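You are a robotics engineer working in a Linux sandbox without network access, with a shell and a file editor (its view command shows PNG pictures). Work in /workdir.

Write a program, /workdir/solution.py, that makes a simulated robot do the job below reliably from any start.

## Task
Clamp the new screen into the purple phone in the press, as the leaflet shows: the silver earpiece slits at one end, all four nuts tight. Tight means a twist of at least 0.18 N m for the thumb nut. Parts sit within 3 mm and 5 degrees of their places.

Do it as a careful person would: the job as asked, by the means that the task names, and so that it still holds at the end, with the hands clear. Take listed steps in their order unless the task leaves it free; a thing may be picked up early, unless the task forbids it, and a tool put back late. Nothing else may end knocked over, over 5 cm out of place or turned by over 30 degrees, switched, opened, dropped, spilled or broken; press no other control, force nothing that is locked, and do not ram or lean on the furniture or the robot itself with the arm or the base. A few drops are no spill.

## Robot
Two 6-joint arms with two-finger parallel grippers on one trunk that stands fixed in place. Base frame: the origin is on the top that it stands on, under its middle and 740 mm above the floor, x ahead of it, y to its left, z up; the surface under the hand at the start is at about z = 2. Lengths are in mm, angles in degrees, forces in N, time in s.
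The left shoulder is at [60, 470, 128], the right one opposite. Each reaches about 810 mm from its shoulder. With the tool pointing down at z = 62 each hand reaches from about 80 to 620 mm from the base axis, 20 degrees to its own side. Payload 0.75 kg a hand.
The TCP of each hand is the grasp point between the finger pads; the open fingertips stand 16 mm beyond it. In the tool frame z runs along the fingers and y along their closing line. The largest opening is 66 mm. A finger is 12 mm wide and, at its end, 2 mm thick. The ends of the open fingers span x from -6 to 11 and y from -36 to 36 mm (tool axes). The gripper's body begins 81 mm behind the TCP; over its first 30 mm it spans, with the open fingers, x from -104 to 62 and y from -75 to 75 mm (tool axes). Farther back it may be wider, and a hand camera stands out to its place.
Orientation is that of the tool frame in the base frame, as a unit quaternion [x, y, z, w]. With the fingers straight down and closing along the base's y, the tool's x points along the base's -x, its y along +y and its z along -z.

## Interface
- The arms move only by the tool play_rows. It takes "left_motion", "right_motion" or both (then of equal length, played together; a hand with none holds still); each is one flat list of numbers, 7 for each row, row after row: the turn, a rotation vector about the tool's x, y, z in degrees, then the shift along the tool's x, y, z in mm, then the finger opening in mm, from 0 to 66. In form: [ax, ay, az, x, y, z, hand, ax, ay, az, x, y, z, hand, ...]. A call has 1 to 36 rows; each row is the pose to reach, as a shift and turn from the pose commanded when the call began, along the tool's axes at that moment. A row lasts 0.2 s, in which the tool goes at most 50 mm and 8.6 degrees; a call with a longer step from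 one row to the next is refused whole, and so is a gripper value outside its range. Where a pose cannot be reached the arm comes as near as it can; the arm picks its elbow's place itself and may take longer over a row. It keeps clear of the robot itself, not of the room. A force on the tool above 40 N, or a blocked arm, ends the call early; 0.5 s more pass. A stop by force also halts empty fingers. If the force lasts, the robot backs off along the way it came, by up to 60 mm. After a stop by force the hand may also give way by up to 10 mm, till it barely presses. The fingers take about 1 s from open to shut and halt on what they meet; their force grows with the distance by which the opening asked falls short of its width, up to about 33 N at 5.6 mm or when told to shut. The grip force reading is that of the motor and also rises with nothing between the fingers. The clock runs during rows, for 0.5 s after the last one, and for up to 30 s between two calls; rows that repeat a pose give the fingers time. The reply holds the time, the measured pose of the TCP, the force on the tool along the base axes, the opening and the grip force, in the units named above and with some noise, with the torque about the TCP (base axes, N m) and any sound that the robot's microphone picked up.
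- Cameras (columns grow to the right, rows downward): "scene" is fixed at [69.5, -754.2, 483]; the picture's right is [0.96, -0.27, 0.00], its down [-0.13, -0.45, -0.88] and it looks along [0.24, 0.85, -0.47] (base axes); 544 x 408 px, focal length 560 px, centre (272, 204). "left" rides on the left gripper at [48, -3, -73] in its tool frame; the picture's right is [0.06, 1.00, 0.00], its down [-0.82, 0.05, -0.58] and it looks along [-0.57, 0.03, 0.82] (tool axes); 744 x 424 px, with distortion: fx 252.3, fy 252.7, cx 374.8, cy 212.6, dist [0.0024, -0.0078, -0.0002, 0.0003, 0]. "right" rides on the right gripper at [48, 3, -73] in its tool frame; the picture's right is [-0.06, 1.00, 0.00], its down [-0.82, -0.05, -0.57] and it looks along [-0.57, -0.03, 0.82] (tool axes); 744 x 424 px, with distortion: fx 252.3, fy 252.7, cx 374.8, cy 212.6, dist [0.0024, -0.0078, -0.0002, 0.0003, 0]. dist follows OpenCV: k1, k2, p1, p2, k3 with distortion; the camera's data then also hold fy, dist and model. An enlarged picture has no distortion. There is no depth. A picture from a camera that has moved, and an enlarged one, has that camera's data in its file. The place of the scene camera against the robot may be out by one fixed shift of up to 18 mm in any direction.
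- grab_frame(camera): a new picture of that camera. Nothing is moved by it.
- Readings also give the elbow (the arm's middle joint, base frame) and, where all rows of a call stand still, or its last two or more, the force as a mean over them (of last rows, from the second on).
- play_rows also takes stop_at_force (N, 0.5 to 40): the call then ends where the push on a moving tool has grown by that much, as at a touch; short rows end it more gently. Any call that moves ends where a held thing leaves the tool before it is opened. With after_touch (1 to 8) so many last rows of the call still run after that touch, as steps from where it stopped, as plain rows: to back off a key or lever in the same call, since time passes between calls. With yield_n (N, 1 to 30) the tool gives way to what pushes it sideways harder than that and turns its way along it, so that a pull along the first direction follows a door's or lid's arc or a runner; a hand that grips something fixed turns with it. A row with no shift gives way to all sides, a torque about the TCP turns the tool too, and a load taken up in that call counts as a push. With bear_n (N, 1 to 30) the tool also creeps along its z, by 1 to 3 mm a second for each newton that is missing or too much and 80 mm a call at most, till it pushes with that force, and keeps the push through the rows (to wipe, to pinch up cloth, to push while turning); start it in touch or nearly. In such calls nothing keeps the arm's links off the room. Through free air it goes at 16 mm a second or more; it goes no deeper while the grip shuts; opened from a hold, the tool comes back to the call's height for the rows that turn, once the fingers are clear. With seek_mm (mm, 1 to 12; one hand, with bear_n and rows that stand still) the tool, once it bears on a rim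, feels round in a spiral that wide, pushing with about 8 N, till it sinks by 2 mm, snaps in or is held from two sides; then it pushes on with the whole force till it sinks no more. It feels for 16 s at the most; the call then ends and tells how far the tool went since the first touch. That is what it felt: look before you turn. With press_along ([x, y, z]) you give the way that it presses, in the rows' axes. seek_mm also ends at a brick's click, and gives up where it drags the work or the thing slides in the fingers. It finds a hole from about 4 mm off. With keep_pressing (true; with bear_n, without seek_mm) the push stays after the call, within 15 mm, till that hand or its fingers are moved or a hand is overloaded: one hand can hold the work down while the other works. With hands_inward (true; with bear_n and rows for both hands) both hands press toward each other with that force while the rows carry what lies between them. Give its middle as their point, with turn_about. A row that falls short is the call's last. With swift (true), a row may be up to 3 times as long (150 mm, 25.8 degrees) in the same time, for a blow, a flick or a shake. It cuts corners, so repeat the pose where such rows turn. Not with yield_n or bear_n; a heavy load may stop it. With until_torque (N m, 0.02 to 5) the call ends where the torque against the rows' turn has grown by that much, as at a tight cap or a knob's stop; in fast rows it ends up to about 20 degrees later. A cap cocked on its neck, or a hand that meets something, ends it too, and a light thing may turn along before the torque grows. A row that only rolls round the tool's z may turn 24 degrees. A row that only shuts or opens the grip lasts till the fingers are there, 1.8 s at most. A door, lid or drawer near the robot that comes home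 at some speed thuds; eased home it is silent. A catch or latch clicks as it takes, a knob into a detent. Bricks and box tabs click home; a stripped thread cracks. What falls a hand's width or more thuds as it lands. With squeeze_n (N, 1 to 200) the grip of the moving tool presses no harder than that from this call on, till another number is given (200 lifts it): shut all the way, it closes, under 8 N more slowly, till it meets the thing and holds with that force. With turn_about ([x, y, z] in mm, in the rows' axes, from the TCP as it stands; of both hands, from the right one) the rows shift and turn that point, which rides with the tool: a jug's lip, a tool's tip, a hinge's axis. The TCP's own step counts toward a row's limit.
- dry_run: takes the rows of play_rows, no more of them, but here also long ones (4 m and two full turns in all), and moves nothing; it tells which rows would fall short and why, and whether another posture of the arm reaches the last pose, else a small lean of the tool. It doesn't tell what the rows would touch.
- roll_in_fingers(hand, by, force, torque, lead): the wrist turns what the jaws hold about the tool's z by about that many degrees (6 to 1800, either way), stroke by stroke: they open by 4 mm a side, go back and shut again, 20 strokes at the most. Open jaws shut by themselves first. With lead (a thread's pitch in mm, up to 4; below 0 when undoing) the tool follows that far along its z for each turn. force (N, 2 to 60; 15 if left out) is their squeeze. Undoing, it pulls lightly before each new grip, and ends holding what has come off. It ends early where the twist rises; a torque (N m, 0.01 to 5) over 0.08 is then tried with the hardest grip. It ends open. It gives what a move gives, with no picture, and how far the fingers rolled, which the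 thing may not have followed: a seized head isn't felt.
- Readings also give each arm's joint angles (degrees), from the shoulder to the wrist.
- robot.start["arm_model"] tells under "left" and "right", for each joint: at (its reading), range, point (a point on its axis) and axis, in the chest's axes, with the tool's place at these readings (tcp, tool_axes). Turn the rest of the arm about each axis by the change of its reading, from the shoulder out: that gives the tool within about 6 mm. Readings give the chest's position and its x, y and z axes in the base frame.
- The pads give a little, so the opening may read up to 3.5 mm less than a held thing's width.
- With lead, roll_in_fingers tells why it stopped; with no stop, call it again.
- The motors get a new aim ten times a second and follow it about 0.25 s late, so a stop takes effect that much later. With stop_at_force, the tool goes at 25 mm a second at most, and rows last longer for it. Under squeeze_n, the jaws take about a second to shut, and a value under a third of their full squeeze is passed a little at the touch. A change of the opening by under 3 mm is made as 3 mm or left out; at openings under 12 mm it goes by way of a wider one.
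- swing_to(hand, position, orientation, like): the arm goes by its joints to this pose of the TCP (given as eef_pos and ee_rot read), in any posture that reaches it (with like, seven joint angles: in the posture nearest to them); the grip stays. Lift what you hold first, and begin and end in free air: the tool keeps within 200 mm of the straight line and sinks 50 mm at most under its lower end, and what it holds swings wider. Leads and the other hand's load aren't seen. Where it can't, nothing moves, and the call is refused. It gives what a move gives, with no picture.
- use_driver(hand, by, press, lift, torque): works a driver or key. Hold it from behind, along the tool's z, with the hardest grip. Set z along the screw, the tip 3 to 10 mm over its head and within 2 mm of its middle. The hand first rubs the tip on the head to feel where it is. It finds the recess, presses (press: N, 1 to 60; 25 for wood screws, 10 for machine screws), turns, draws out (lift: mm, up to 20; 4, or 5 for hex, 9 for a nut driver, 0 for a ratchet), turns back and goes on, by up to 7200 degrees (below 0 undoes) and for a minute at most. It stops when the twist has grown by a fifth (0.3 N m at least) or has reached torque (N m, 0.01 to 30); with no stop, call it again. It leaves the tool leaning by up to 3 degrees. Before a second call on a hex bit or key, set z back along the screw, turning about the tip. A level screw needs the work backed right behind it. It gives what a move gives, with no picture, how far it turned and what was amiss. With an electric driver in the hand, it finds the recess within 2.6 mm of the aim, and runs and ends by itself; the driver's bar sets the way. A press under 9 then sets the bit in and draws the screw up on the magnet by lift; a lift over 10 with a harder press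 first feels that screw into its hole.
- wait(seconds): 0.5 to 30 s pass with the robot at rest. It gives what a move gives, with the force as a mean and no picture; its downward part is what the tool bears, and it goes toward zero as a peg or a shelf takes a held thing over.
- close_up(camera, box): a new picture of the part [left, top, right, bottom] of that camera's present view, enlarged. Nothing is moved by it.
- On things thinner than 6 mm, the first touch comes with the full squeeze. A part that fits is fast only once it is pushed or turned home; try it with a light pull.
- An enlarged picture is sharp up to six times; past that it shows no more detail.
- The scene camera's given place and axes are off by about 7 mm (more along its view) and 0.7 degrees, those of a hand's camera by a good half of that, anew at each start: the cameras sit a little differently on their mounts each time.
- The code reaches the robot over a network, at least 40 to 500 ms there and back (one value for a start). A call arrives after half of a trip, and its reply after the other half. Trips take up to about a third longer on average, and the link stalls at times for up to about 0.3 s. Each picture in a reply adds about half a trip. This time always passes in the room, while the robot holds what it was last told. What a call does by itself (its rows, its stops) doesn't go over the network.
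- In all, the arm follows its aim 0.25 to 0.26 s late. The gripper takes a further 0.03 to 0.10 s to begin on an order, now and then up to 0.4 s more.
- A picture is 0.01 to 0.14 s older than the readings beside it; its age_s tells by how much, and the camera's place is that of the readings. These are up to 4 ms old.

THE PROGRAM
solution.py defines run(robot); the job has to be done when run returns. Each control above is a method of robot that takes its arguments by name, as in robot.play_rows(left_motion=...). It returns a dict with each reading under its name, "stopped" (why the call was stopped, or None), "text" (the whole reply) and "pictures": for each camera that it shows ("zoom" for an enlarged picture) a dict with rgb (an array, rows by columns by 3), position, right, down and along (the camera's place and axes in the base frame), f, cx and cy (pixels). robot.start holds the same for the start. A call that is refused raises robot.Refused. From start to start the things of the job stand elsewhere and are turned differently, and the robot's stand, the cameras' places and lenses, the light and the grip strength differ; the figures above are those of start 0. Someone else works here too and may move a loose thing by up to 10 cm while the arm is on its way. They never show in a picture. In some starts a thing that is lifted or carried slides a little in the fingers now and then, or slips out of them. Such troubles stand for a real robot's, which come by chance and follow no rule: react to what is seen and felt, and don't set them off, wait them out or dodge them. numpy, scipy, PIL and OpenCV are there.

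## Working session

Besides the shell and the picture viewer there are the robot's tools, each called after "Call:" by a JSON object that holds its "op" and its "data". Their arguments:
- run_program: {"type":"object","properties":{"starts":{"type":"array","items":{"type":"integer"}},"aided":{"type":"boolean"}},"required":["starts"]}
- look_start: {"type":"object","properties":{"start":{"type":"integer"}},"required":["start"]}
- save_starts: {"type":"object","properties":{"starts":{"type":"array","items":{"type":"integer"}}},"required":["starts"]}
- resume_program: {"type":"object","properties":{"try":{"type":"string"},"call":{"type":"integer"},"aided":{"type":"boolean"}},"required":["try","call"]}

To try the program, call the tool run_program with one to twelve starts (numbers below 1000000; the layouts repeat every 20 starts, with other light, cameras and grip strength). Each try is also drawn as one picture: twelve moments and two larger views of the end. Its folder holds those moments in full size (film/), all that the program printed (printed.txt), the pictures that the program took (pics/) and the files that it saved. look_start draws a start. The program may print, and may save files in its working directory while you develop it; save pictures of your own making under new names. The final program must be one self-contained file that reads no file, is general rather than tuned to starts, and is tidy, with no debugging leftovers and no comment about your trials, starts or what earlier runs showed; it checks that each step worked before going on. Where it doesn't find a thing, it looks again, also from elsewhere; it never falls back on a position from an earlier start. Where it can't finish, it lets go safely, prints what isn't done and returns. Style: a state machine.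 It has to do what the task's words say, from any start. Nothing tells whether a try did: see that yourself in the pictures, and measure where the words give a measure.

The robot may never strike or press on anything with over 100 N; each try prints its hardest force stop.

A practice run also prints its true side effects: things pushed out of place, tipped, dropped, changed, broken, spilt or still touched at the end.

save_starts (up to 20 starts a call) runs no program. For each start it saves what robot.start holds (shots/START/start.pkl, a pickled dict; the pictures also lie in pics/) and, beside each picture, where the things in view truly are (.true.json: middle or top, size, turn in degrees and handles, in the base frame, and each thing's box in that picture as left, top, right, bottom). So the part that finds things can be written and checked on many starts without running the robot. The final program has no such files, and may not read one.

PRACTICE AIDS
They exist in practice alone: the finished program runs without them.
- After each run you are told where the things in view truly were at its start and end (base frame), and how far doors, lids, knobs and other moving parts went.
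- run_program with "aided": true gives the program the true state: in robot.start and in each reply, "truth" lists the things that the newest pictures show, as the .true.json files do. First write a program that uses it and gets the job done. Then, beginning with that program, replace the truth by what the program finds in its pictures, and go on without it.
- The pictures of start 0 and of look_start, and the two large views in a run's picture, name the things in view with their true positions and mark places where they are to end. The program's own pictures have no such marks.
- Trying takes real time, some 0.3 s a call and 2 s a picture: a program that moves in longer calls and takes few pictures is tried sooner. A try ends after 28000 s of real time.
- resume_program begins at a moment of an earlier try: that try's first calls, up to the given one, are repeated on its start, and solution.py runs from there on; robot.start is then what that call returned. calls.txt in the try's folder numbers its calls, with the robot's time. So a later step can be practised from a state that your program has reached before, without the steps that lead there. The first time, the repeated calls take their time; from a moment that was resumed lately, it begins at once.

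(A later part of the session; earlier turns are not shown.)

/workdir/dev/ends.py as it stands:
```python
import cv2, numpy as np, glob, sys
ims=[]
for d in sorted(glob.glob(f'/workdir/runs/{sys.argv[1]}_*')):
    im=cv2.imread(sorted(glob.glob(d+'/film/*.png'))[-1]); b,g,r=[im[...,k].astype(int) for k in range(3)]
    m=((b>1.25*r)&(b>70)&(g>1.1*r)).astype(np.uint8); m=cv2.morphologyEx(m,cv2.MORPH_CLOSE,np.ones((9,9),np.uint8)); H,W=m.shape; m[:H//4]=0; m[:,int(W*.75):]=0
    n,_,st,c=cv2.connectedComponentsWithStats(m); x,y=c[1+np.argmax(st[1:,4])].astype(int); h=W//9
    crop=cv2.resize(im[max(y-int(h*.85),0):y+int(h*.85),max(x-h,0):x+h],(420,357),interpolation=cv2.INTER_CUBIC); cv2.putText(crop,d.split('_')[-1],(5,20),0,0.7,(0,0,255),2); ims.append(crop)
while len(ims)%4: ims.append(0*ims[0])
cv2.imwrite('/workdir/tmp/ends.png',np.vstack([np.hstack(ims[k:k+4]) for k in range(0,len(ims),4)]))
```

View /workdir/tmp/ends.png

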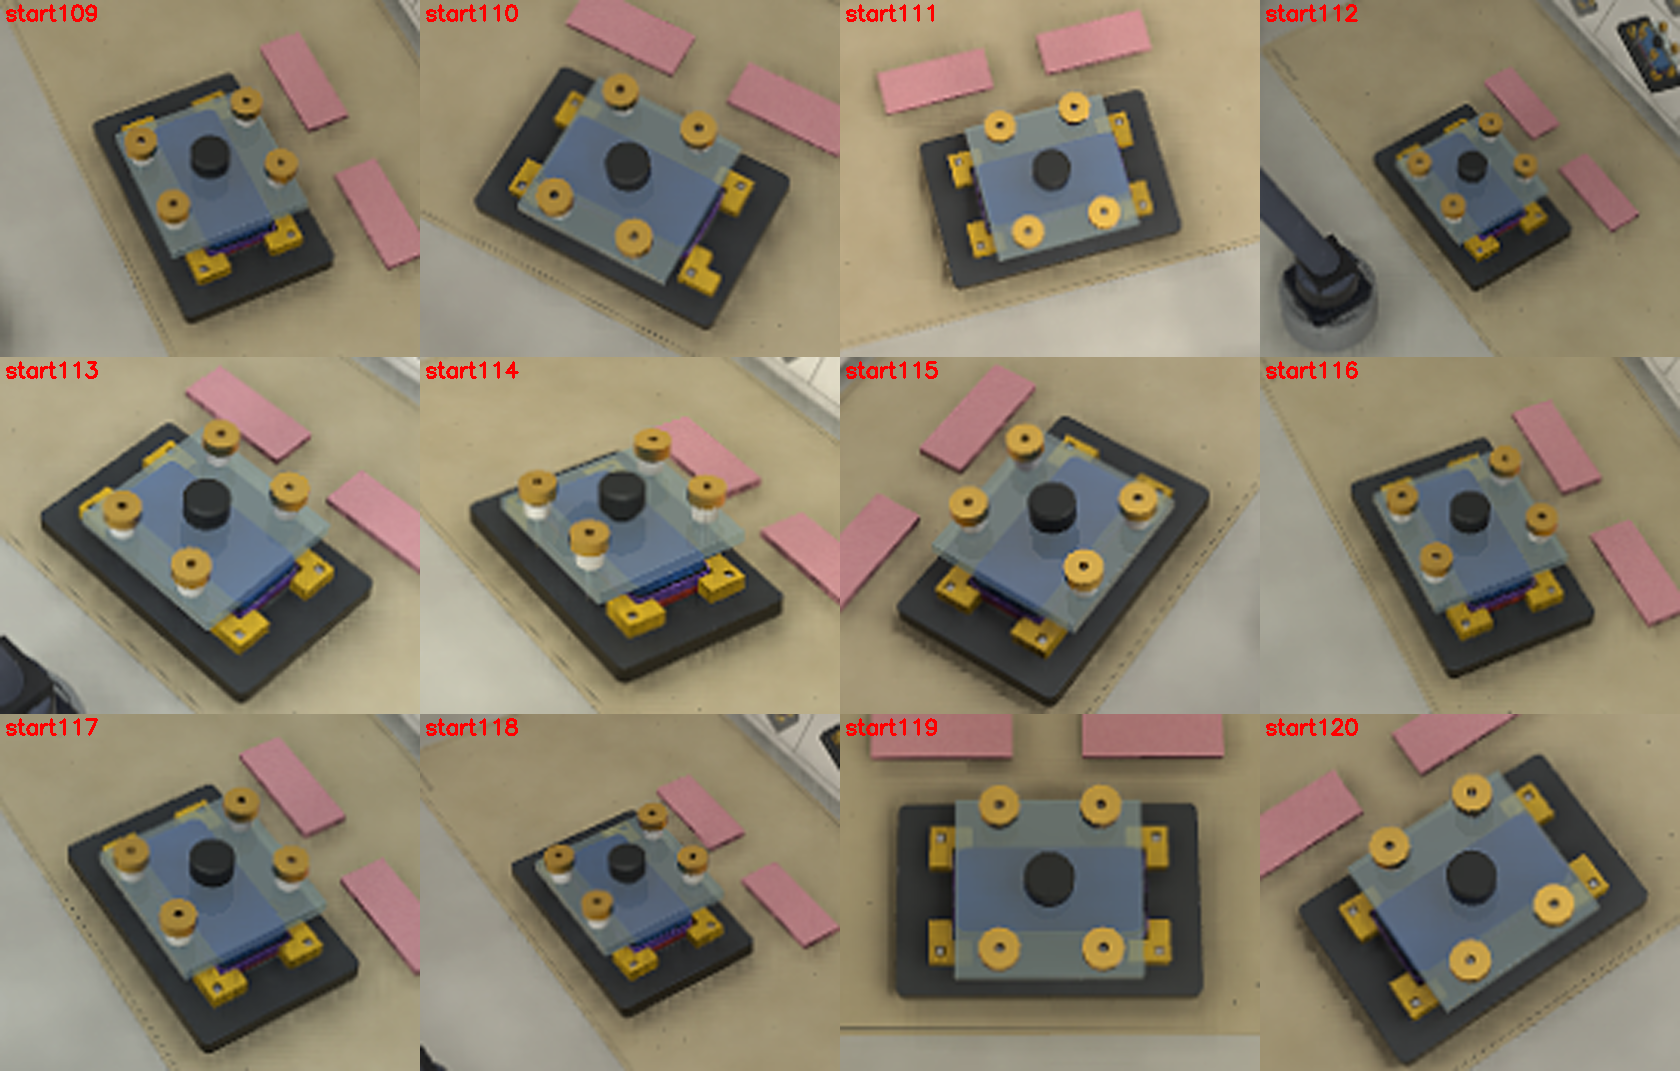

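```bash
cd /workdir; awk 'length>120 {print FILENAME":"FNR": "length}' src/*.py; (cd dev; timeout 250 python3 mock.py 10 3 0.5 2>&1 | tail -3 | cut -c1-200); python3 build.py final && cp solution.py tmp/final_063.py; grep -n -A22 'def check_stops' solution.py; grep -n -A16 '^def locate(' solution.py
```

```text
Looking for the spacer again.
Done: the screen is clamped and all four nuts are tight.
calls 589 t 1203 setbacks 6
2038 lines
1860:    def check_stops(self):
1861-        bench, self.stops_checked = self.bench, True
1862-        shot = bench.go_over(bench.press[:3, 3], 0).shoot(apply(bench.press, PRESS.points))
1863-        shot.solids = bench.solids(margin=1)
1864-        press = locate_press(shot, bench.press)
1865-        for stop in (part for part in bench.parts if part.kind is STOP and part.place is not None):
1866-            shot.solids, goal = bench.solids(without=stop), STOP.places[stop.place]
1867-            fit = locate(shot, STOP, press.frame @ goal, 2, 6, (0.3, 0.3, 6, 2, 2, 0.5))
1868-            if min(press.quality, fit.quality) < 0.6:
1869-                continue
1870-            turn = yaw_of(inverse(press.frame @ goal) @ fit.frame)
1871-            stop.frame = goal @ flat(yaw=turn)
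1872-            if MOST_STOP_TURN < abs(turn) < STOP_PLAY and stop.tries < MOST_TRIES:
1873-                print(f'A {STOP.name} has been turned.')
1874-                self.carry, stop.tries = Planner(bench, stop).grip_in_place(), stop.tries + 1
1875-                if np.isfinite(self.carry.cost):
1876-                    return self.square_stop
1877-        return self.choose
1878-
1879-    def square_stop(self):
1880-        """Takes a stop as it stands on its peg, and turns it back with the wrist."""
1881-        bench, (arm, stop, _) = self.bench, self.at_hand
1882-        frame, goal, self.stops_checked = stop.frame_in(bench.press), STOP.places[stop.place], False
933:def locate(shot, kind, guess, radius, turn, spread=(4, 4, 6, 4, 4, 4)):
934-    """Finds a part round a guess.
935-
936-    A fit may have caught just one leg of a stop, or the long sides of a slab. So, where the part is
937-    free to turn, a clearly better fit that overlaps the first takes its place.
938-    """
939-    fit = locate_within(shot, kind, guess, radius, turn, spread)
940-    if turn and kind.period > 90 and fit.quality > 0.5:
941-        other = locate_within(shot, kind, fit.frame, 8 + 0.5 * kind.shape.radius, 180, spread)
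942-        if other.merit > 1.3 * fit.merit and other.quality > fit.quality:
943-            return other
944-    return fit
945-
946-
947-def locate_leaning(shots, kind, guess):
948-    """The best fit of a slab in shots from several sides; it may lean far out of the guessed pose."""
949-    leans = [rx(roll) for roll in (0, 35, -35, 55, -55, 75, -75)] + [ry(35), ry(-35)]
```

Call:
{"op": "run_program", "data": {"starts": [110], "aided": false}}

```text
start 110: the program ran to its end; ended at 1737 s after 958 calls; force stops 0; side effects: none; picture: runs/063_start110/film.png
truly, at the start (base frame, mm): corner stop middle [154.0, -61.0, 8.0], turned 108.0 degrees; corner stop middle [399.0, 195.0, 8.0], turned 37.0 degrees; corner stop middle [267.0, 267.0, 8.0], turned -147.0 degrees; corner stop middle [131.0, 269.0, 8.0], turned 71.0 degrees; base pad middle [324.0, 154.0, 12.0], turned -88.0 degrees; glued phone body middle [292.0, 376.0, 6.0], turned -79.0 degrees; new screen middle [320.0, 8.0, 10.0], turned -90.0 degrees; top pad middle [312.0, -191.0, 6.0], turned -97.0 degrees; pressure plate middle [136.0, -198.0, 20.0], turned -56.0 degrees; nylon spacer middle [389.0, 303.0, 7.0], turned 145.0 degrees; nylon spacer middle [380.0, 352.0, 7.0], turned 163.0 degrees; nylon spacer middle [200.0, 325.0, 7.0], turned 149.0 degrees; nylon spacer middle [382.0, -214.0, 7.0], turned -136.0 degrees; thumb nut middle [388.0, 78.0, 9.0], turned -156.0 degrees; thumb nut middle [411.0, -4.0, 9.0], turned -90.0 degrees; thumb nut middle [382.0, -62.0, 9.0], turned -45.0 degrees
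truly, at the end (base frame, mm): corner stop middle [169.0, 16.0, 24.0], turned 180.0 degrees; corner stop middle [231.0, 144.0, 24.0], turned 0.0 degrees; corner stop middle [231.0, 16.0, 24.0], turned -90.0 degrees; corner stop middle [169.0, 144.0, 24.0], turned 90.0 degrees; base pad middle [200.0, 81.0, 20.0], turned -90.0 degrees; glued phone body middle [200.0, 80.0, 27.0], turned -90.0 degrees; new screen middle [200.0, 80.0, 30.0], turned -90.0 degrees; top pad middle [199.0, 81.0, 35.0], turned -90.0 degrees; pressure plate middle [199.0, 81.0, 57.0], turned -90.0 degrees; nylon spacer middle [246.0, 49.0, 54.0], turned -25.0 degrees; nylon spacer middle [154.0, 49.0, 54.0], turned -139.0 degrees; thumb nut middle [154.0, 112.0, 66.0], turned -119.0 degrees; thumb nut middle [246.0, 112.0, 66.0], turned -171.0 degrees; thumb nut middle [154.0, 48.0, 66.0], turned -88.0 degrees; thumb nut middle [246.0, 48.0, 66.0], turned 21.0 degrees; lens cloth middle [306.0, -571.0, 20.0], its own corners [[214.0, -540.0, 6.0], [228.0, -619.0, 13.0], [384.0, -572.0, 3.0], [337.0, -466.0, 3.0]], 27% lying open
Looking for the corner stop again.
Setback in insert: the pressure plate does not go in
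Done: the screen is clamped and all four nuts are tight.
```

```bash
cd /workdir; cmp solution.py tmp/final_063.py && echo same; ls -l --time-style=full-iso runs/063_start110 | cut -c30-100; ls -l --time-style=full-iso runs/063_start110/pics | sed -n '2p;200p;$p' | cut -c30-100; python3 - <<'E'
import cv2, numpy as np, glob, os
P='runs/063_start110/pics/'
fs=sorted(glob.glob(P+'*.png'),key=lambda f:int(os.path.basename(f).split('_')[0]))
sel=[f for f in fs if 74<=int(os.path.basename(f).split('_')[0])][:36]
ims=[]
for f in sel:
    im=cv2.imread(f); im=cv2.resize(im,(280,160)); cv2.putText(im,f.split('/')[-1],(5,14),0,0.5,(0,0,255),1); ims.append(im)
cv2.imwrite('tmp/m110.png',np.vstack([np.hstack(ims[k:k+6]) for k in range(0,36,6)]))
E
```

```text
same

198 1970-01-01 00:00:00.000000000 +0000 calls.txt
096 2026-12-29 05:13:41.261494673 +0000 film
808 1970-01-01 00:00:00.000000000 +0000 film.png
480 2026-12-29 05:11:55.046866753 +0000 pics
145 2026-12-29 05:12:40.698190622 +0000 printed.txt
821 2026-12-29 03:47:48.679272830 +0000 solution.py
72 1970-01-01 00:00:00.000000000 +0000 000_left.json
97 1970-01-01 00:00:00.000000000 +0000 247_zoom.json
98 1970-01-01 00:00:00.000000000 +0000 998_zoom.png
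```

View /workdir/tmp/m110.png

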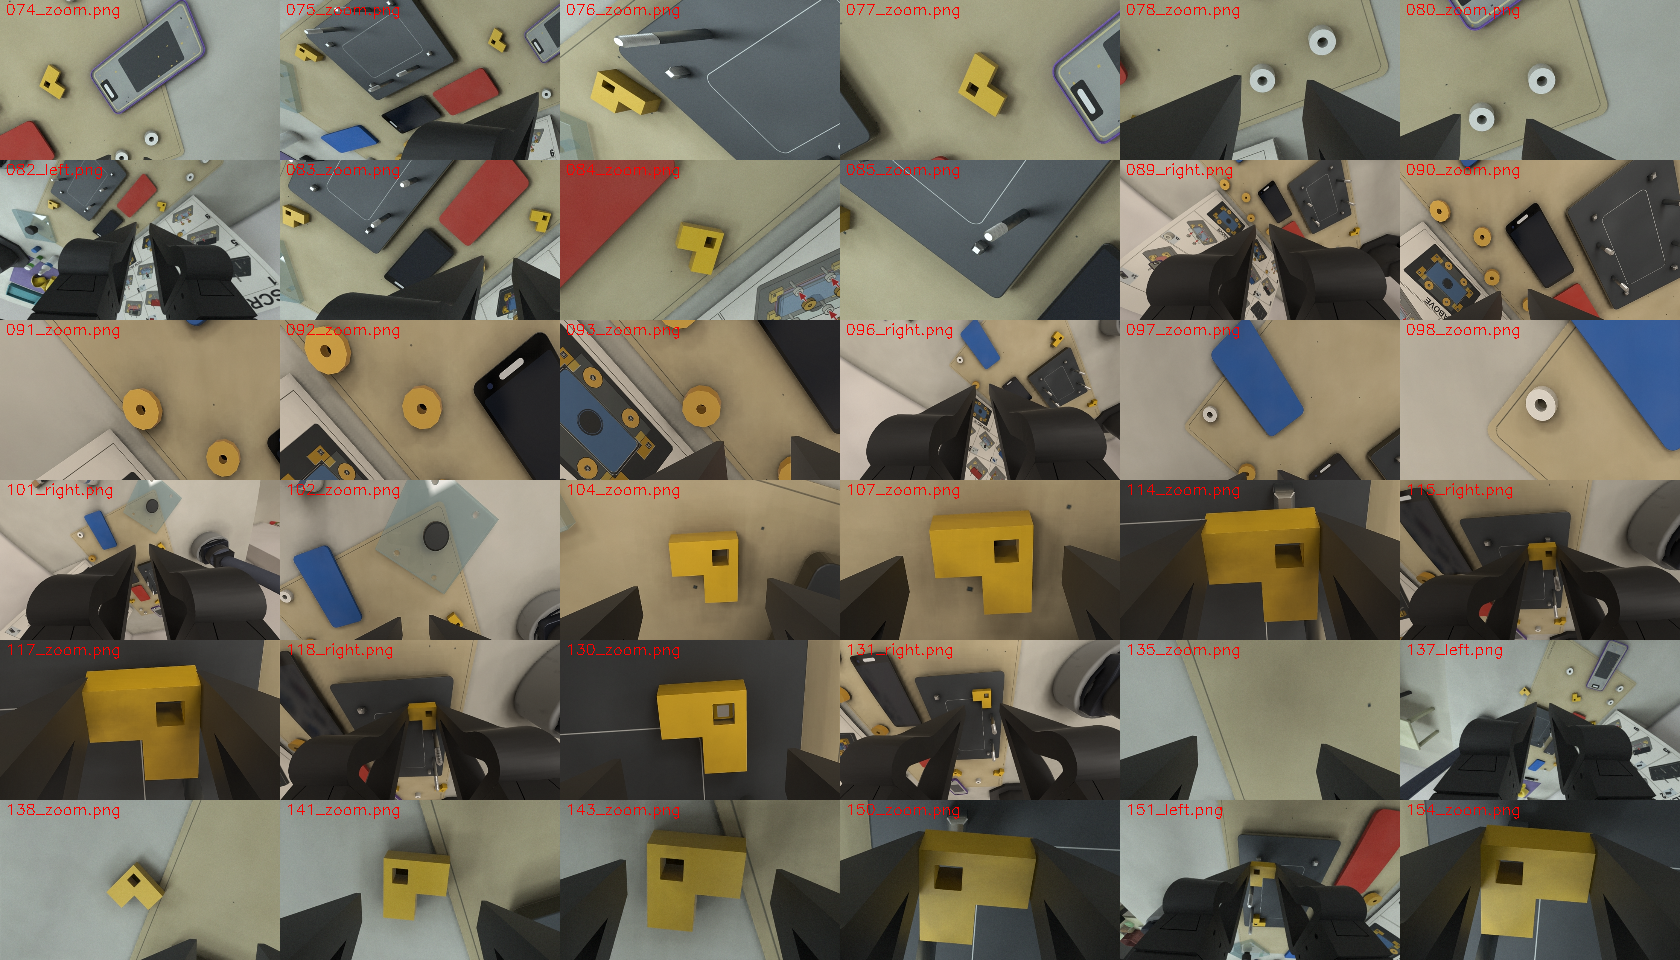

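Call:
{"op": "run_program", "data": {"starts": [121,122,123,124,125,126,127,128,129,130,131,132], "aided": false}}

```text
start 121: the program ran to its end; ended at 1617 s after 1014 calls; force stops 0; side effects: none; picture: runs/064_start121/film.png
truly, at the start (base frame, mm): corner stop middle [401.0, 170.0, 8.0], turned 142.0 degrees; corner stop middle [116.0, 225.0, 8.0], turned 64.0 degrees; corner stop middle [231.0, 228.0, 8.0], turned -11.0 degrees; corner stop middle [172.0, 273.0, 8.0], turned -92.0 degrees; base pad middle [320.0, 102.0, 12.0], turned -90.0 degrees; glued phone body middle [309.0, 258.0, 6.0], turned -96.0 degrees; new screen middle [315.0, -41.0, 10.0], turned -90.0 degrees; top pad middle [283.0, -244.0, 6.0], turned -82.0 degrees; pressure plate middle [157.0, -213.0, 20.0], turned 105.0 degrees; nylon spacer middle [401.0, 6.0, 7.0], turned 16.0 degrees; nylon spacer middle [171.0, 226.0, 7.0], turned -106.0 degrees; nylon spacer middle [215.0, 178.0, 7.0], turned 154.0 degrees; nylon spacer middle [373.0, 241.0, 7.0], turned 36.0 degrees; thumb nut middle [399.0, 79.0, 9.0], turned -95.0 degrees; thumb nut middle [257.0, -142.0, 9.0], turned -86.0 degrees; thumb nut middle [393.0, -66.0, 9.0], turned -103.0 degrees
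truly, at the end (base frame, mm): corner stop middle [168.0, -34.0, 24.0], turned 179.0 degrees; corner stop middle [168.0, 95.0, 24.0], turned 90.0 degrees; corner stop middle [231.0, 94.0, 24.0], turned -1.0 degrees; corner stop middle [231.0, -34.0, 24.0], turned -90.0 degrees; base pad middle [201.0, 31.0, 20.0], turned -90.0 degrees; glued phone body middle [200.0, 29.0, 27.0], turned -90.0 degrees; new screen middle [200.0, 29.0, 30.0], turned -90.0 degrees; top pad middle [200.0, 29.0, 35.0], turned -90.0 degrees; pressure plate middle [200.0, 30.0, 57.0], turned 90.0 degrees; nylon spacer middle [155.0, -2.0, 54.0], turned -125.0 degrees; nylon spacer middle [246.0, -1.0, 54.0], turned 118.0 degrees; thumb nut middle [246.0, 62.0, 66.0], turned -113.0 degrees; thumb nut middle [246.0, -2.0, 66.0], turned -38.0 degrees; thumb nut middle [154.0, -2.0, 66.0], turned 166.0 degrees; thumb nut middle [154.0, 62.0, 66.0], turned 45.0 degrees; dust brush middle [350.0, -418.0, 7.0], turned 0.0 degrees
Looking for the phone again.
The top pad does not sit well.
Done: the screen is clamped and all four nuts are tight.

start 122: the program ran to its end; ended at 1535 s after 955 calls; force stops 0; side effects: none; picture: runs/064_start122/film.png
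truly, at the start (base frame, mm): corner stop middle [234.0, 175.0, 8.0], turned -46.0 degrees; corner stop middle [178.0, 213.0, 8.0], turned 15.0 degrees; corner stop middle [291.0, 187.0, 8.0], turned -31.0 degrees; corner stop middle [226.0, 279.0, 8.0], turned -154.0 degrees; base pad middle [370.0, 102.0, 12.0], turned -90.0 degrees; glued phone body middle [355.0, 252.0, 6.0], turned -90.0 degrees; new screen middle [370.0, -42.0, 10.0], turned -90.0 degrees; top pad middle [370.0, -185.0, 6.0], turned -90.0 degrees; pressure plate middle [226.0, -248.0, 20.0], turned 41.0 degrees; nylon spacer middle [275.0, 294.0, 7.0], turned -141.0 degrees; nylon spacer middle [428.0, 158.0, 7.0], turned 115.0 degrees; nylon spacer middle [440.0, 224.0, 7.0], turned -173.0 degrees; nylon spacer middle [415.0, 338.0, 7.0], turned -163.0 degrees; thumb nut middle [439.0, 37.0, 9.0], turned 131.0 degrees; thumb nut middle [449.0, -29.0, 9.0], turned -35.0 degrees; thumb nut middle [434.0, -178.0, 9.0], turned -71.0 degrees
truly, at the end (base frame, mm): corner stop middle [281.0, -34.0, 24.0], turned -90.0 degrees; corner stop middle [219.0, 95.0, 24.0], turned 90.0 degrees; corner stop middle [281.0, 95.0, 24.0], turned -1.0 degrees; corner stop middle [218.0, -35.0, 24.0], turned 180.0 degrees; base pad middle [251.0, 30.0, 20.0], turned -90.0 degrees; glued phone body middle [250.0, 31.0, 27.0], turned -90.0 degrees; new screen middle [251.0, 32.0, 30.0], turned -90.0 degrees; top pad middle [249.0, 29.0, 35.0], turned -90.0 degrees; pressure plate middle [249.0, 31.0, 57.0], turned 90.0 degrees; nylon spacer middle [296.0, 62.0, 54.0], turned 127.0 degrees; nylon spacer middle [203.0, 62.0, 54.0], turned 52.0 degrees; nylon spacer middle [295.0, -2.0, 54.0], turned 85.0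 degrees; thumb nut middle [296.0, 62.0, 66.0], turned 50.0 degrees; thumb nut middle [204.0, 62.0, 66.0], turned 46.0 degrees; thumb nut middle [204.0, -2.0, 66.0], turned -125.0 degrees; thumb nut middle [296.0, -2.0, 66.0], turned 43.0 degrees
Done: the screen is clamped and all four nuts are tight.

start 123: the program ran to its end; ended at 1753 s after 1088 calls; force stops 0; side effects: none; picture: runs/064_start123/film.png
truly, at the start (base frame, mm): corner stop middle [328.0, 293.0, 8.0], turned 89.0 degrees; corner stop middle [190.0, 284.0, 8.0], turned -52.0 degrees; corner stop middle [229.0, 447.0, 7.0], turned 94.0 degrees; corner stop middle [206.0, 363.0, 8.0], turned 140.0 degrees; base pad middle [370.0, 202.0, 12.0], turned -90.0 degrees; glued phone body middle [428.0, 436.0, 6.0], turned 100.0 degrees; new screen middle [374.0, 51.0, 10.0], turned -89.0 degrees; top pad middle [430.0, -185.0, 6.0], turned 143.0 degrees; pressure plate middle [241.0, -147.0, 20.0], turned -13.0 degrees; nylon spacer middle [254.0, 392.0, 7.0], turned 173.0 degrees; nylon spacer middle [431.0, 205.0, 7.0], turned 163.0 degrees; nylon spacer middle [260.0, 322.0, 7.0], turned -76.0 degrees; nylon spacer middle [286.0, 263.0, 7.0], turned 3.0 degrees; thumb nut middle [461.0, 86.0, 9.0], turned -92.0 degrees; thumb nut middle [324.0, -42.0, 9.0], turned -87.0 degrees; thumb nut middle [454.0, -17.0, 9.0], turned -84.0 degrees
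truly, at the end (base frame, mm): corner stop middle [281.0, 65.0, 24.0], turned -90.0 degrees; corner stop middle [219.0, 66.0, 24.0], turned 180.0 degrees; corner stop middle [282.0, 194.0, 24.0], turned 3.0 degrees; corner stop middle [219.0, 195.0, 24.0], turned 91.0 degrees; base pad middle [251.0, 129.0, 20.0], turned -90.0 degrees; glued phone body middle [251.0, 130.0, 27.0], turned -91.0 degrees; new screen middle [251.0, 131.0, 30.0], turned -91.0 degrees; top pad middle [251.0, 129.0, 35.0], turned -91.0 degrees; pressure plate middle [250.0, 129.0, 57.0], turned -90.0 degrees; nylon spacer middle [296.0, 99.0, 54.0], turned -9.0 degrees; nylon spacer middle [297.0, 161.0, 54.0], turned 137.0 degrees; nylon spacer middle [204.0, 162.0, 54.0], turned -134.0 degrees; nylon spacer middle [204.0, 98.0, 54.0], turned 52.0 degrees; thumb nut middle [296.0, 98.0, 66.0], turned 166.0 degrees; thumb nut middle [296.0, 162.0, 66.0], turned 89.0 degrees; thumb nut middle [204.0, 98.0, 66.0], turned -46.0 degrees
Looking for the corner stop again.
Setback in grasp: the left arm was stopped: stopped in row 6 (left hand): the held thing left the tool; the commanded pose is now the measured one
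Looking for the thumb nut again.
Done: the screen is clamped and all four nuts are tight.

start 124: the program ran to its end; ended at 2312 s after 1341 calls; force stops 0; side effects: none; picture: runs/064_start124/film.png
truly, at the start (base frame, mm): corner stop middle [170.0, -82.0, 8.0], turned 51.0 degrees; corner stop middle [154.0, 323.0, 8.0], turned 61.0 degrees; corner stop middle [177.0, 265.0, 8.0], turned 50.0 degrees; corner stop middle [212.0, 365.0, 8.0], turned 105.0 degrees; base pad middle [317.0, 158.0, 12.0], turned -86.0 degrees; glued phone body middle [317.0, 334.0, 6.0], turned -75.0 degrees; new screen middle [320.0, 8.0, 10.0], turned -90.0 degrees; top pad middle [423.0, -210.0, 6.0], turned 156.0 degrees; pressure plate middle [175.0, -199.0, 20.0], turned 105.0 degrees; nylon spacer middle [108.0, 236.0, 6.0], turned 44.0 degrees; nylon spacer middle [407.0, 365.0, 7.0], turned 160.0 degrees; nylon spacer middle [386.0, 164.0, 7.0], turned 23.0 degrees; nylon spacer middle [410.0, 212.0, 7.0], turned -157.0 degrees; thumb nut middle [401.0, 43.0, 9.0], turned -63.0 degrees; thumb nut middle [342.0, -91.0, 9.0], turned -99.0 degrees; thumb nut middle [379.0, -43.0, 9.0], turned -79.0 degrees
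truly, at the end (base frame, mm): corner stop middle [168.0, 17.0, 24.0], turned -180.0 degrees; corner stop middle [231.0, 16.0, 24.0], turned -91.0 degrees; corner stop middle [232.0, 145.0, 24.0], turned 3.0 degrees; corner stop middle [169.0, 146.0, 24.0], turned 94.0 degrees; glued phone body middle [202.0, 81.0, 27.0], turned -90.0 degrees; new screen middle [202.0, 81.0, 30.0], turned -91.0 degrees; top pad middle [201.0, 80.0, 35.0], turned -90.0 degrees; pressure plate middle [201.0, 80.0, 57.0], turned 90.0 degrees; nylon spacer middle [246.0, 48.0, 54.0], turned -58.0 degrees; nylon spacer middle [247.0, 112.0, 54.0], turned 5.0 degrees; nylon spacer middle [154.0, 49.0, 54.0], turned 38.0 degrees; thumb nut middle [246.0, 113.0, 66.0], turned -126.0 degrees; thumb nut middle [246.0, 49.0, 66.0], turned 99.0 degrees; thumb nut middle [154.0, 49.0, 66.0], turned -139.0 degrees; thumb nut middle [154.0, 113.0, 66.0], turned 27.0 degrees; lens cloth middle [306.0, -571.0, 20.0], its own corners [[214.0, -540.0, 6.0], [228.0, -619.0, 13.0], [384.0, -572.0, 3.0], [337.0, -466.0, 3.0]], 27% lying open
Done: the screen is clamped and all four nuts are tight.

start 125: the program ran to its end; ended at 1690 s after 1045 calls; force stops 0; side effects: none; picture: runs/064_start125/film.png
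truly, at the start (base frame, mm): corner stop middle [209.0, 170.0, 8.0], turned 90.0 degrees; corner stop middle [436.0, 254.0, 8.0], turned 171.0 degrees; corner stop middle [186.0, 282.0, 8.0], turned 50.0 degrees; corner stop middle [250.0, 249.0, 8.0], turned 22.0 degrees; base pad middle [370.0, 102.0, 12.0], turned -90.0 degrees; glued phone body middle [355.0, 252.0, 6.0], turned -90.0 degrees; new screen middle [370.0, -45.0, 10.0], turned -88.0 degrees; top pad middle [434.0, -250.0, 6.0], turned 163.0 degrees; pressure plate middle [218.0, -238.0, 20.0], turned 170.0 degrees; nylon spacer middle [262.0, 346.0, 6.0], turned 166.0 degrees; nylon spacer middle [258.0, 192.0, 7.0], turned 24.0 degrees; nylon spacer middle [156.0, 136.0, 6.0], turned 141.0 degrees; nylon spacer middle [434.0, 179.0, 7.0], turned -29.0 degrees; thumb nut middle [440.0, 106.0, 9.0], turned -98.0 degrees; thumb nut middle [334.0, -170.0, 9.0], turned -55.0 degrees; thumb nut middle [439.0, -116.0, 9.0], turned 86.0 degrees
truly, at the end (base frame, mm): corner stop middle [219.0, 95.0, 24.0], turned 90.0 degrees; corner stop middle [281.0, -35.0, 24.0], turned -91.0 degrees; corner stop middle [219.0, -34.0, 24.0], turned 180.0 degrees; corner stop middle [281.0, 94.0, 24.0], turned 1.0 degrees; base pad middle [251.0, 30.0, 20.0], turned -90.0 degrees; glued phone body middle [251.0, 30.0, 27.0], turned -90.0 degrees; new screen middle [250.0, 31.0, 30.0], turned -90.0 degrees; top pad middle [249.0, 30.0, 35.0], turned -90.0 degrees; pressure plate middle [249.0, 30.0, 57.0], turned 90.0 degrees; nylon spacer middle [296.0, -2.0, 54.0], turned -7.0 degrees; nylon spacer middle [204.0, -2.0, 54.0], turned 120.0 degrees; nylon spacer middle [204.0, 62.0, 54.0], turned 144.0 degrees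; nylon spacer middle [296.0, 63.0, 54.0], turned -53.0 degrees; thumb nut middle [296.0, 62.0, 66.0], turned -132.0 degrees; thumb nut middle [296.0, -2.0, 66.0], turned -11.0 degrees; thumb nut middle [204.0, -2.0, 66.0], turned 3.0 degrees
Looking for the corner stop again.
Setback in bring: the left arm was stopped: stopped in row 12 (left hand): the held thing left the tool; the commanded pose is now the measured one
Looking for the thumb nut again.
Looking for the thumb nut again.
Done: the screen is clamped and all four nuts are tight.

start 126: the program ran to its end; ended at 1689 s after 1044 calls; force stops 0; side effects: none; picture: runs/064_start126/film.png
truly, at the start (base frame, mm): corner stop middle [248.0, 238.0, 8.0], turned 2.0 degrees; corner stop middle [247.0, 337.0, 8.0], turned 14.0 degrees; corner stop middle [196.0, 401.0, 7.0], turned -159.0 degrees; corner stop middle [163.0, 350.0, 8.0], turned 7.0 degrees; base pad middle [367.0, 162.0, 12.0], turned -95.0 degrees; glued phone body middle [316.0, 319.0, 6.0], turned 84.0 degrees; new screen middle [370.0, -2.0, 10.0], turned -93.0 degrees; top pad middle [398.0, -155.0, 6.0], turned 89.0 degrees; pressure plate middle [182.0, -110.0, 20.0], turned 171.0 degrees; nylon spacer middle [176.0, 253.0, 7.0], turned 145.0 degrees; nylon spacer middle [388.0, 263.0, 7.0], turned -65.0 degrees; nylon spacer middle [158.0, 4.0, 6.0], turned -118.0 degrees; nylon spacer middle [441.0, 251.0, 7.0], turned -101.0 degrees; thumb nut middle [448.0, 127.0, 9.0], turned -76.0 degrees; thumb nut middle [454.0, 0.0, 9.0], turned -165.0 degrees; thumb nut middle [322.0, -135.0, 9.0], turned -80.0 degrees
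truly, at the end (base frame, mm): corner stop middle [282.0, 144.0, 24.0], turned 0.0 degrees; corner stop middle [219.0, 144.0, 24.0], turned 90.0 degrees; corner stop middle [218.0, 15.0, 24.0], turned 179.0 degrees; corner stop middle [281.0, 15.0, 24.0], turned -92.0 degrees; base pad middle [249.0, 78.0, 20.0], turned -90.0 degrees; glued phone body middle [251.0, 81.0, 27.0], turned -90.0 degrees; new screen middle [251.0, 80.0, 30.0], turned -90.0 degrees; top pad middle [250.0, 79.0, 35.0], turned 90.0 degrees; pressure plate middle [250.0, 80.0, 57.0], turned -91.0 degrees; nylon spacer middle [203.0, 111.0, 54.0], turned 155.0 degrees; nylon spacer middle [295.0, 112.0, 54.0], turned -153.0 degrees; nylon spacer middle [203.0, 47.0, 54.0], turned -121.0 degrees; nylon spacer middle [295.0, 47.0, 54.0], turned 154.0 degrees; thumb nut middle [296.0, 111.0, 66.0], turned -38.0 degrees; thumb nut middle [204.0, 112.0, 66.0], turned 142.0 degrees; thumb nut middle [203.0, 48.0, 66.0], turned -122.0 degrees
Looking for the corner stop again.
Setback in align: the left arm was stopped: stopped in row 5 (left hand): the held thing left the tool; the commanded pose is now the measured one
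Looking for the base pad again.
Done: the screen is clamped and all four nuts are tight.

start 127: the program ran to its end; ended at 1775 s after 999 calls; force stops 0; side effects: none; picture: runs/064_start127/film.png
truly, at the start (base frame, mm): corner stop middle [116.0, 352.0, 8.0], turned 15.0 degrees; corner stop middle [248.0, 297.0, 8.0], turned -16.0 degrees; corner stop middle [125.0, 262.0, 8.0], turned 76.0 degrees; corner stop middle [357.0, 353.0, 8.0], turned -81.0 degrees; base pad middle [320.0, 202.0, 12.0], turned -90.0 degrees; glued phone body middle [266.0, 432.0, 6.0], turned -172.0 degrees; new screen middle [320.0, 58.0, 10.0], turned -90.0 degrees; top pad middle [416.0, -182.0, 6.0], turned 162.0 degrees; pressure plate middle [135.0, -100.0, 20.0], turned -18.0 degrees; nylon spacer middle [345.0, 307.0, 7.0], turned 3.0 degrees; nylon spacer middle [397.0, 400.0, 7.0], turned -21.0 degrees; nylon spacer middle [342.0, -109.0, 7.0], turned 100.0 degrees; nylon spacer middle [182.0, 328.0, 7.0], turned -16.0 degrees; thumb nut middle [390.0, 140.0, 9.0], turned -166.0 degrees; thumb nut middle [381.0, 85.0, 9.0], turned -21.0 degrees; thumb nut middle [405.0, -10.0, 9.0], turned -24.0 degrees
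truly, at the end (base frame, mm): corner stop middle [231.0, 66.0, 24.0], turned -90.0 degrees; corner stop middle [231.0, 195.0, 24.0], turned 0.0 degrees; corner stop middle [169.0, 195.0, 24.0], turned 90.0 degrees; corner stop middle [169.0, 66.0, 24.0], turned -180.0 degrees; base pad middle [200.0, 130.0, 20.0], turned -90.0 degrees; glued phone body middle [199.0, 130.0, 27.0], turned -90.0 degrees; new screen middle [200.0, 130.0, 30.0], turned -90.0 degrees; top pad middle [200.0, 130.0, 35.0], turned -90.0 degrees; pressure plate middle [199.0, 130.0, 57.0], turned 90.0 degrees; nylon spacer middle [245.0, 99.0, 54.0], turned -160.0 degrees; nylon spacer middle [154.0, 98.0, 54.0], turned 136.0 degrees; thumb nut middle [154.0, 162.0, 66.0], turned -159.0 degrees; thumb nut middle [246.0, 98.0, 66.0], turned -158.0 degrees; thumb nut middle [246.0, 162.0, 66.0], turned 33.0 degrees; thumb nut middle [154.0, 98.0, 66.0], turned -106.0 degrees; lens cloth middle [306.0, -521.0, 20.0], its own corners [[214.0, -490.0, 6.0], [228.0, -569.0, 13.0], [384.0, -522.0, 3.0], [337.0, -416.0, 3.0]], 27% lying open
Setback in insert: the thumb nut does not go in
Setback in insert: the thumb nut does not go in
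Done: the screen is clamped and all four nuts are tight.

start 128: the program ran to its end; ended at 1876 s after 953 calls; force stops 0; side effects: none; picture: runs/064_start128/film.png
truly, at the start (base frame, mm): corner stop middle [479.0, 280.0, 7.0], turned -125.0 degrees; corner stop middle [162.0, 220.0, 8.0], turned -52.0 degrees; corner stop middle [290.0, 317.0, 8.0], turned -19.0 degrees; corner stop middle [257.0, 201.0, 8.0], turned 148.0 degrees; base pad middle [370.0, 102.0, 12.0], turned -90.0 degrees; glued phone body middle [380.0, 273.0, 6.0], turned -104.0 degrees; new screen middle [370.0, -42.0, 10.0], turned -90.0 degrees; top pad middle [352.0, -225.0, 6.0], turned 88.0 degrees; pressure plate middle [228.0, -243.0, 20.0], turned 76.0 degrees; nylon spacer middle [162.0, 328.0, 7.0], turned 122.0 degrees; nylon spacer middle [309.0, 164.0, 7.0], turned 114.0 degrees; nylon spacer middle [155.0, 112.0, 6.0], turned -159.0 degrees; nylon spacer middle [435.0, 147.0, 7.0], turned 100.0 degrees; thumb nut middle [454.0, 83.0, 9.0], turned 126.0 degrees; thumb nut middle [452.0, -37.0, 9.0], turned -79.0 degrees; thumb nut middle [458.0, -96.0, 9.0], turned -80.0 degrees
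truly, at the end (base frame, mm): corner stop middle [280.0, -35.0, 24.0], turned -91.0 degrees; corner stop middle [282.0, 93.0, 24.0], turned -1.0 degrees; corner stop middle [217.0, -35.0, 24.0], turned 179.0 degrees; corner stop middle [218.0, 94.0, 24.0], turned 89.0 degrees; glued phone body middle [250.0, 29.0, 27.0], turned -91.0 degrees; new screen middle [250.0, 29.0, 30.0], turned -91.0 degrees; top pad middle [249.0, 27.0, 35.0], turned 89.0 degrees; pressure plate middle [249.0, 28.0, 57.0], turned 89.0 degrees; nylon spacer middle [294.0, -3.0, 54.0], turned -41.0 degrees; nylon spacer middle [202.0, -2.0, 54.0], turned -173.0 degrees; thumb nut middle [296.0, 61.0, 66.0], turned 139.0 degrees; thumb nut middle [204.0, 62.0, 66.0], turned 91.0 degrees; thumb nut middle [203.0, -2.0, 66.0], turned -171.0 degrees; thumb nut middle [295.0, -3.0, 66.0], turned -66.0 degrees; mist bottle middle [300.0, -365.0, 50.0], turned -90.0 degrees; dust brush middle [400.0, -418.0, 7.0], turned 0.0 degrees
Done: the screen is clamped and all four nuts are tight.

start 129: the program ran to its end; ended at 1983 s after 992 calls; force stops 0; side effects: none; picture: runs/064_start129/film.png
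truly, at the start (base frame, mm): corner stop middle [229.0, 214.0, 8.0], turned -9.0 degrees; corner stop middle [169.0, 230.0, 8.0], turned -170.0 degrees; corner stop middle [380.0, 309.0, 8.0], turned -59.0 degrees; corner stop middle [265.0, 278.0, 8.0], turned -111.0 degrees; base pad middle [370.0, 102.0, 12.0], turned -90.0 degrees; glued phone body middle [391.0, 220.0, 6.0], turned 1.0 degrees; new screen middle [369.0, -42.0, 10.0], turned -89.0 degrees; top pad middle [380.0, -205.0, 6.0], turned -94.0 degrees; pressure plate middle [155.0, -197.0, 19.0], turned -15.0 degrees; nylon spacer middle [323.0, 295.0, 7.0], turned 53.0 degrees; nylon spacer middle [169.0, 304.0, 7.0], turned -55.0 degrees; nylon spacer middle [432.0, 102.0, 7.0], turned -118.0 degrees; nylon spacer middle [428.0, 140.0, 7.0], turned 8.0 degrees; thumb nut middle [436.0, 16.0, 9.0], turned -97.0 degrees; thumb nut middle [427.0, -42.0, 9.0], turned -93.0 degrees; thumb nut middle [437.0, -93.0, 9.0], turned -95.0 degrees
truly, at the end (base frame, mm): corner stop middle [281.0, 94.0, 24.0], turned 0.0 degrees; corner stop middle [219.0, 94.0, 24.0], turned 90.0 degrees; corner stop middle [281.0, -35.0, 24.0], turned -90.0 degrees; corner stop middle [219.0, -35.0, 24.0], turned 180.0 degrees; base pad middle [251.0, 29.0, 20.0], turned -90.0 degrees; glued phone body middle [251.0, 30.0, 27.0], turned -90.0 degrees; new screen middle [251.0, 30.0, 30.0], turned -90.0 degrees; top pad middle [250.0, 29.0, 35.0], turned -90.0 degrees; pressure plate middle [251.0, 30.0, 57.0], turned 90.0 degrees; nylon spacer middle [296.0, -2.0, 54.0], turned 170.0 degrees; nylon spacer middle [204.0, -1.0, 54.0], turned 41.0 degrees; thumb nut middle [296.0, 62.0, 66.0], turned 19.0 degrees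; thumb nut middle [204.0, 62.0, 66.0], turned -6.0 degrees; thumb nut middle [296.0, -2.0, 66.0], turned -103.0 degrees; thumb nut middle [204.0, -2.0, 66.0], turned -162.0 degrees; mist bottle middle [300.0, -365.0, 50.0], turned -90.0 degrees
Done: the screen is clamped and all four nuts are tight.

start 130: the program ran to its end; ended at 1531 s after 935 calls; force stops 0; side effects: none; picture: runs/064_start130/film.png
truly, at the start (base frame, mm): corner stop middle [154.0, -61.0, 8.0], turned 108.0 degrees; corner stop middle [399.0, 195.0, 8.0], turned 37.0 degrees; corner stop middle [267.0, 267.0, 8.0], turned -147.0 degrees; corner stop middle [131.0, 269.0, 8.0], turned 71.0 degrees; base pad middle [324.0, 154.0, 12.0], turned -88.0 degrees; glued phone body middle [292.0, 376.0, 6.0], turned -79.0 degrees; new screen middle [320.0, 8.0, 10.0], turned -90.0 degrees; top pad middle [312.0, -191.0, 6.0], turned -97.0 degrees; pressure plate middle [136.0, -198.0, 20.0], turned -56.0 degrees; nylon spacer middle [389.0, 303.0, 7.0], turned 145.0 degrees; nylon spacer middle [380.0, 352.0, 7.0], turned 163.0 degrees; nylon spacer middle [200.0, 325.0, 7.0], turned 149.0 degrees; nylon spacer middle [382.0, -214.0, 7.0], turned -136.0 degrees; thumb nut middle [388.0, 78.0, 9.0], turned -156.0 degrees; thumb nut middle [411.0, -4.0, 9.0], turned -90.0 degrees; thumb nut middle [382.0, -62.0, 9.0], turned -45.0 degrees
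truly, at the end (base frame, mm): corner stop middle [169.0, 16.0, 24.0], turned 180.0 degrees; corner stop middle [232.0, 144.0, 24.0], turned 0.0 degrees; corner stop middle [232.0, 16.0, 24.0], turned -90.0 degrees; corner stop middle [169.0, 145.0, 24.0], turned 90.0 degrees; glued phone body middle [201.0, 80.0, 27.0], turned -90.0 degrees; new screen middle [201.0, 79.0, 30.0], turned -90.0 degrees; top pad middle [201.0, 80.0, 35.0], turned -90.0 degrees; pressure plate middle [200.0, 80.0, 57.0], turned -90.0 degrees; nylon spacer middle [246.0, 48.0, 54.0], turned 4.0 degrees; nylon spacer middle [154.0, 48.0, 54.0], turned -148.0 degrees; thumb nut middle [154.0, 112.0, 66.0], turned -116.0 degrees; thumb nut middle [246.0, 112.0, 66.0], turned -101.0 degrees; thumb nut middle [154.0, 48.0, 66.0], turned -131.0 degrees; thumb nut middle [246.0, 48.0, 66.0], turned -12.0 degrees; lens cloth middle [306.0, -571.0, 20.0], its own corners [[214.0, -540.0, 6.0], [228.0, -619.0, 13.0], [384.0, -572.0, 3.0], [337.0, -466.0, 3.0]], 27% lying open; dust brush middle [350.0, -368.0, 7.0], turned 0.0 degrees
Looking for the corner stop again.
Done: the screen is clamped and all four nuts are tight.

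start 131: the program ran to its end; ended at 1883 s after 1012 calls; force stops 0; side effects: none; picture: runs/064_start131/film.png
truly, at the start (base frame, mm): corner stop middle [402.0, 309.0, 8.0], turned -169.0 degrees; corner stop middle [257.0, 386.0, 8.0], turned 45.0 degrees; corner stop middle [159.0, 318.0, 7.0], turned 82.0 degrees; corner stop middle [249.0, 278.0, 8.0], turned -134.0 degrees; base pad middle [370.0, 202.0, 12.0], turned -90.0 degrees; glued phone body middle [354.0, 429.0, 6.0], turned -91.0 degrees; new screen middle [370.0, 58.0, 10.0], turned -90.0 degrees; top pad middle [426.0, -186.0, 6.0], turned -179.0 degrees; pressure plate middle [214.0, -131.0, 20.0], turned 171.0 degrees; nylon spacer middle [316.0, 295.0, 7.0], turned 115.0 degrees; nylon spacer middle [267.0, -35.0, 7.0], turned 55.0 degrees; nylon spacer middle [424.0, 426.0, 7.0], turned -105.0 degrees; nylon spacer middle [430.0, 213.0, 7.0], turned 44.0 degrees; thumb nut middle [435.0, 96.0, 9.0], turned -90.0 degrees; thumb nut middle [447.0, 35.0, 9.0], turned -86.0 degrees; thumb nut middle [390.0, -41.0, 9.0], turned -74.0 degrees
truly, at the end (base frame, mm): corner stop middle [281.0, 66.0, 24.0], turned -90.0 degrees; corner stop middle [281.0, 194.0, 24.0], turned 0.0 degrees; corner stop middle [219.0, 195.0, 24.0], turned 90.0 degrees; corner stop middle [219.0, 66.0, 24.0], turned 180.0 degrees; base pad middle [250.0, 130.0, 20.0], turned -90.0 degrees; glued phone body middle [250.0, 130.0, 27.0], turned -90.0 degrees; new screen middle [250.0, 130.0, 30.0], turned -90.0 degrees; top pad middle [251.0, 130.0, 35.0], turned -90.0 degrees; pressure plate middle [250.0, 131.0, 57.0], turned -90.0 degrees; nylon spacer middle [297.0, 162.0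, 54.0], turned 31.0 degrees; nylon spacer middle [295.0, 98.0, 54.0], turned -73.0 degrees; nylon spacer middle [205.0, 98.0, 54.0], turned -62.0 degrees; nylon spacer middle [204.0, 162.0, 54.0], turned 54.0 degrees; thumb nut middle [296.0, 162.0, 66.0], turned -144.0 degrees; thumb nut middle [296.0, 98.0, 66.0], turned -115.0 degrees; thumb nut middle [204.0, 162.0, 66.0], turned -108.0 degrees
Looking for the phone again.
Setback in insert: the thumb nut does not go in
Setback in insert: the thumb nut does not go in
Done: the screen is clamped and all four nuts are tight.

start 132: the program ran to its end; ended at 1809 s after 1041 calls; force stops 0; side effects: none; picture: runs/064_start132/film.png
truly, at the start (base frame, mm): corner stop middle [123.0, 315.0, 8.0], turned 109.0 degrees; corner stop middle [130.0, 179.0, 8.0], turned 83.0 degrees; corner stop middle [379.0, 231.0, 8.0], turned -35.0 degrees; corner stop middle [181.0, 242.0, 8.0], turned 168.0 degrees; base pad middle [322.0, 107.0, 12.0], turned -91.0 degrees; glued phone body middle [305.0, 252.0, 6.0], turned -90.0 degrees; new screen middle [320.0, -42.0, 10.0], turned -90.0 degrees; top pad middle [239.0, -188.0, 6.0], turned -99.0 degrees; pressure plate middle [121.0, -229.0, 20.0], turned 4.0 degrees; nylon spacer middle [431.0, 308.0, 6.0], turned 88.0 degrees; nylon spacer middle [198.0, 168.0, 7.0], turned -73.0 degrees; nylon spacer middle [179.0, 303.0, 7.0], turned -153.0 degrees; nylon spacer middle [381.0, 139.0, 7.0], turned 2.0 degrees; thumb nut middle [400.0, 6.0, 9.0], turned -100.0 degrees; thumb nut middle [379.0, -61.0, 9.0], turned -98.0 degrees; thumb nut middle [393.0, -125.0, 9.0], turned -104.0 degrees
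truly, at the end (base frame, mm): corner stop middle [169.0, -34.0, 24.0], turned 180.0 degrees; corner stop middle [169.0, 95.0, 24.0], turned 90.0 degrees; corner stop middle [231.0, 94.0, 24.0], turned 0.0 degrees; corner stop middle [231.0, -35.0, 24.0], turned -90.0 degrees; base pad middle [201.0, 30.0, 20.0], turned -90.0 degrees; glued phone body middle [200.0, 29.0, 27.0], turned -90.0 degrees; new screen middle [200.0, 29.0, 30.0], turned -90.0 degrees; top pad middle [200.0, 31.0, 35.0], turned -90.0 degrees; pressure plate middle [200.0, 31.0, 57.0], turned 90.0 degrees; nylon spacer middle [245.0, -2.0, 54.0], turned -96.0 degrees; nylon spacer middle [154.0, -2.0, 54.0], turned -74.0 degrees; nylon spacer middle [154.0, 62.0, 54.0], turned 40.0 degrees; thumb nut middle [154.0, 62.0, 66.0], turned -151.0 degrees; thumb nut middle [154.0, -2.0, 66.0], turned -61.0 degrees; thumb nut middle [246.0, -2.0, 66.0], turned 172.0 degrees; thumb nut middle [246.0, 62.0, 66.0], turned 139.0 degrees
Looking for the thumb nut again.
Looking for the thumb nut again.
Looking for the thumb nut again.
Done: the screen is clamped and all four nuts are tight.
```

```bash
cd /workdir; cmp solution.py runs/064_start121/solution.py && echo 'solution.py is the tested file'; python3 dev/ends.py 064; for s in 122 124; do echo $s $(grep -c close_up runs/064_start$s/calls.txt) $(tail -n +560 runs/064_start$s/calls.txt | grep -c close_up); done; python3 - <<'E'
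import cv2, numpy as np, glob, os
ims=[]
for s in (123,125,126,132):
    ims.append(cv2.resize(cv2.imread(f'runs/064_start{s}/film.png')[:600],(960,450))); cv2.putText(ims[-1],str(s),(420,25),0,0.8,(0,0,255),2)
cv2.imwrite('tmp/films.png',np.vstack([np.hstack(ims[:2]),np.hstack(ims[2:])]))
E
```

```text
solution.py is the tested file
122 184 41
124 208 70
```

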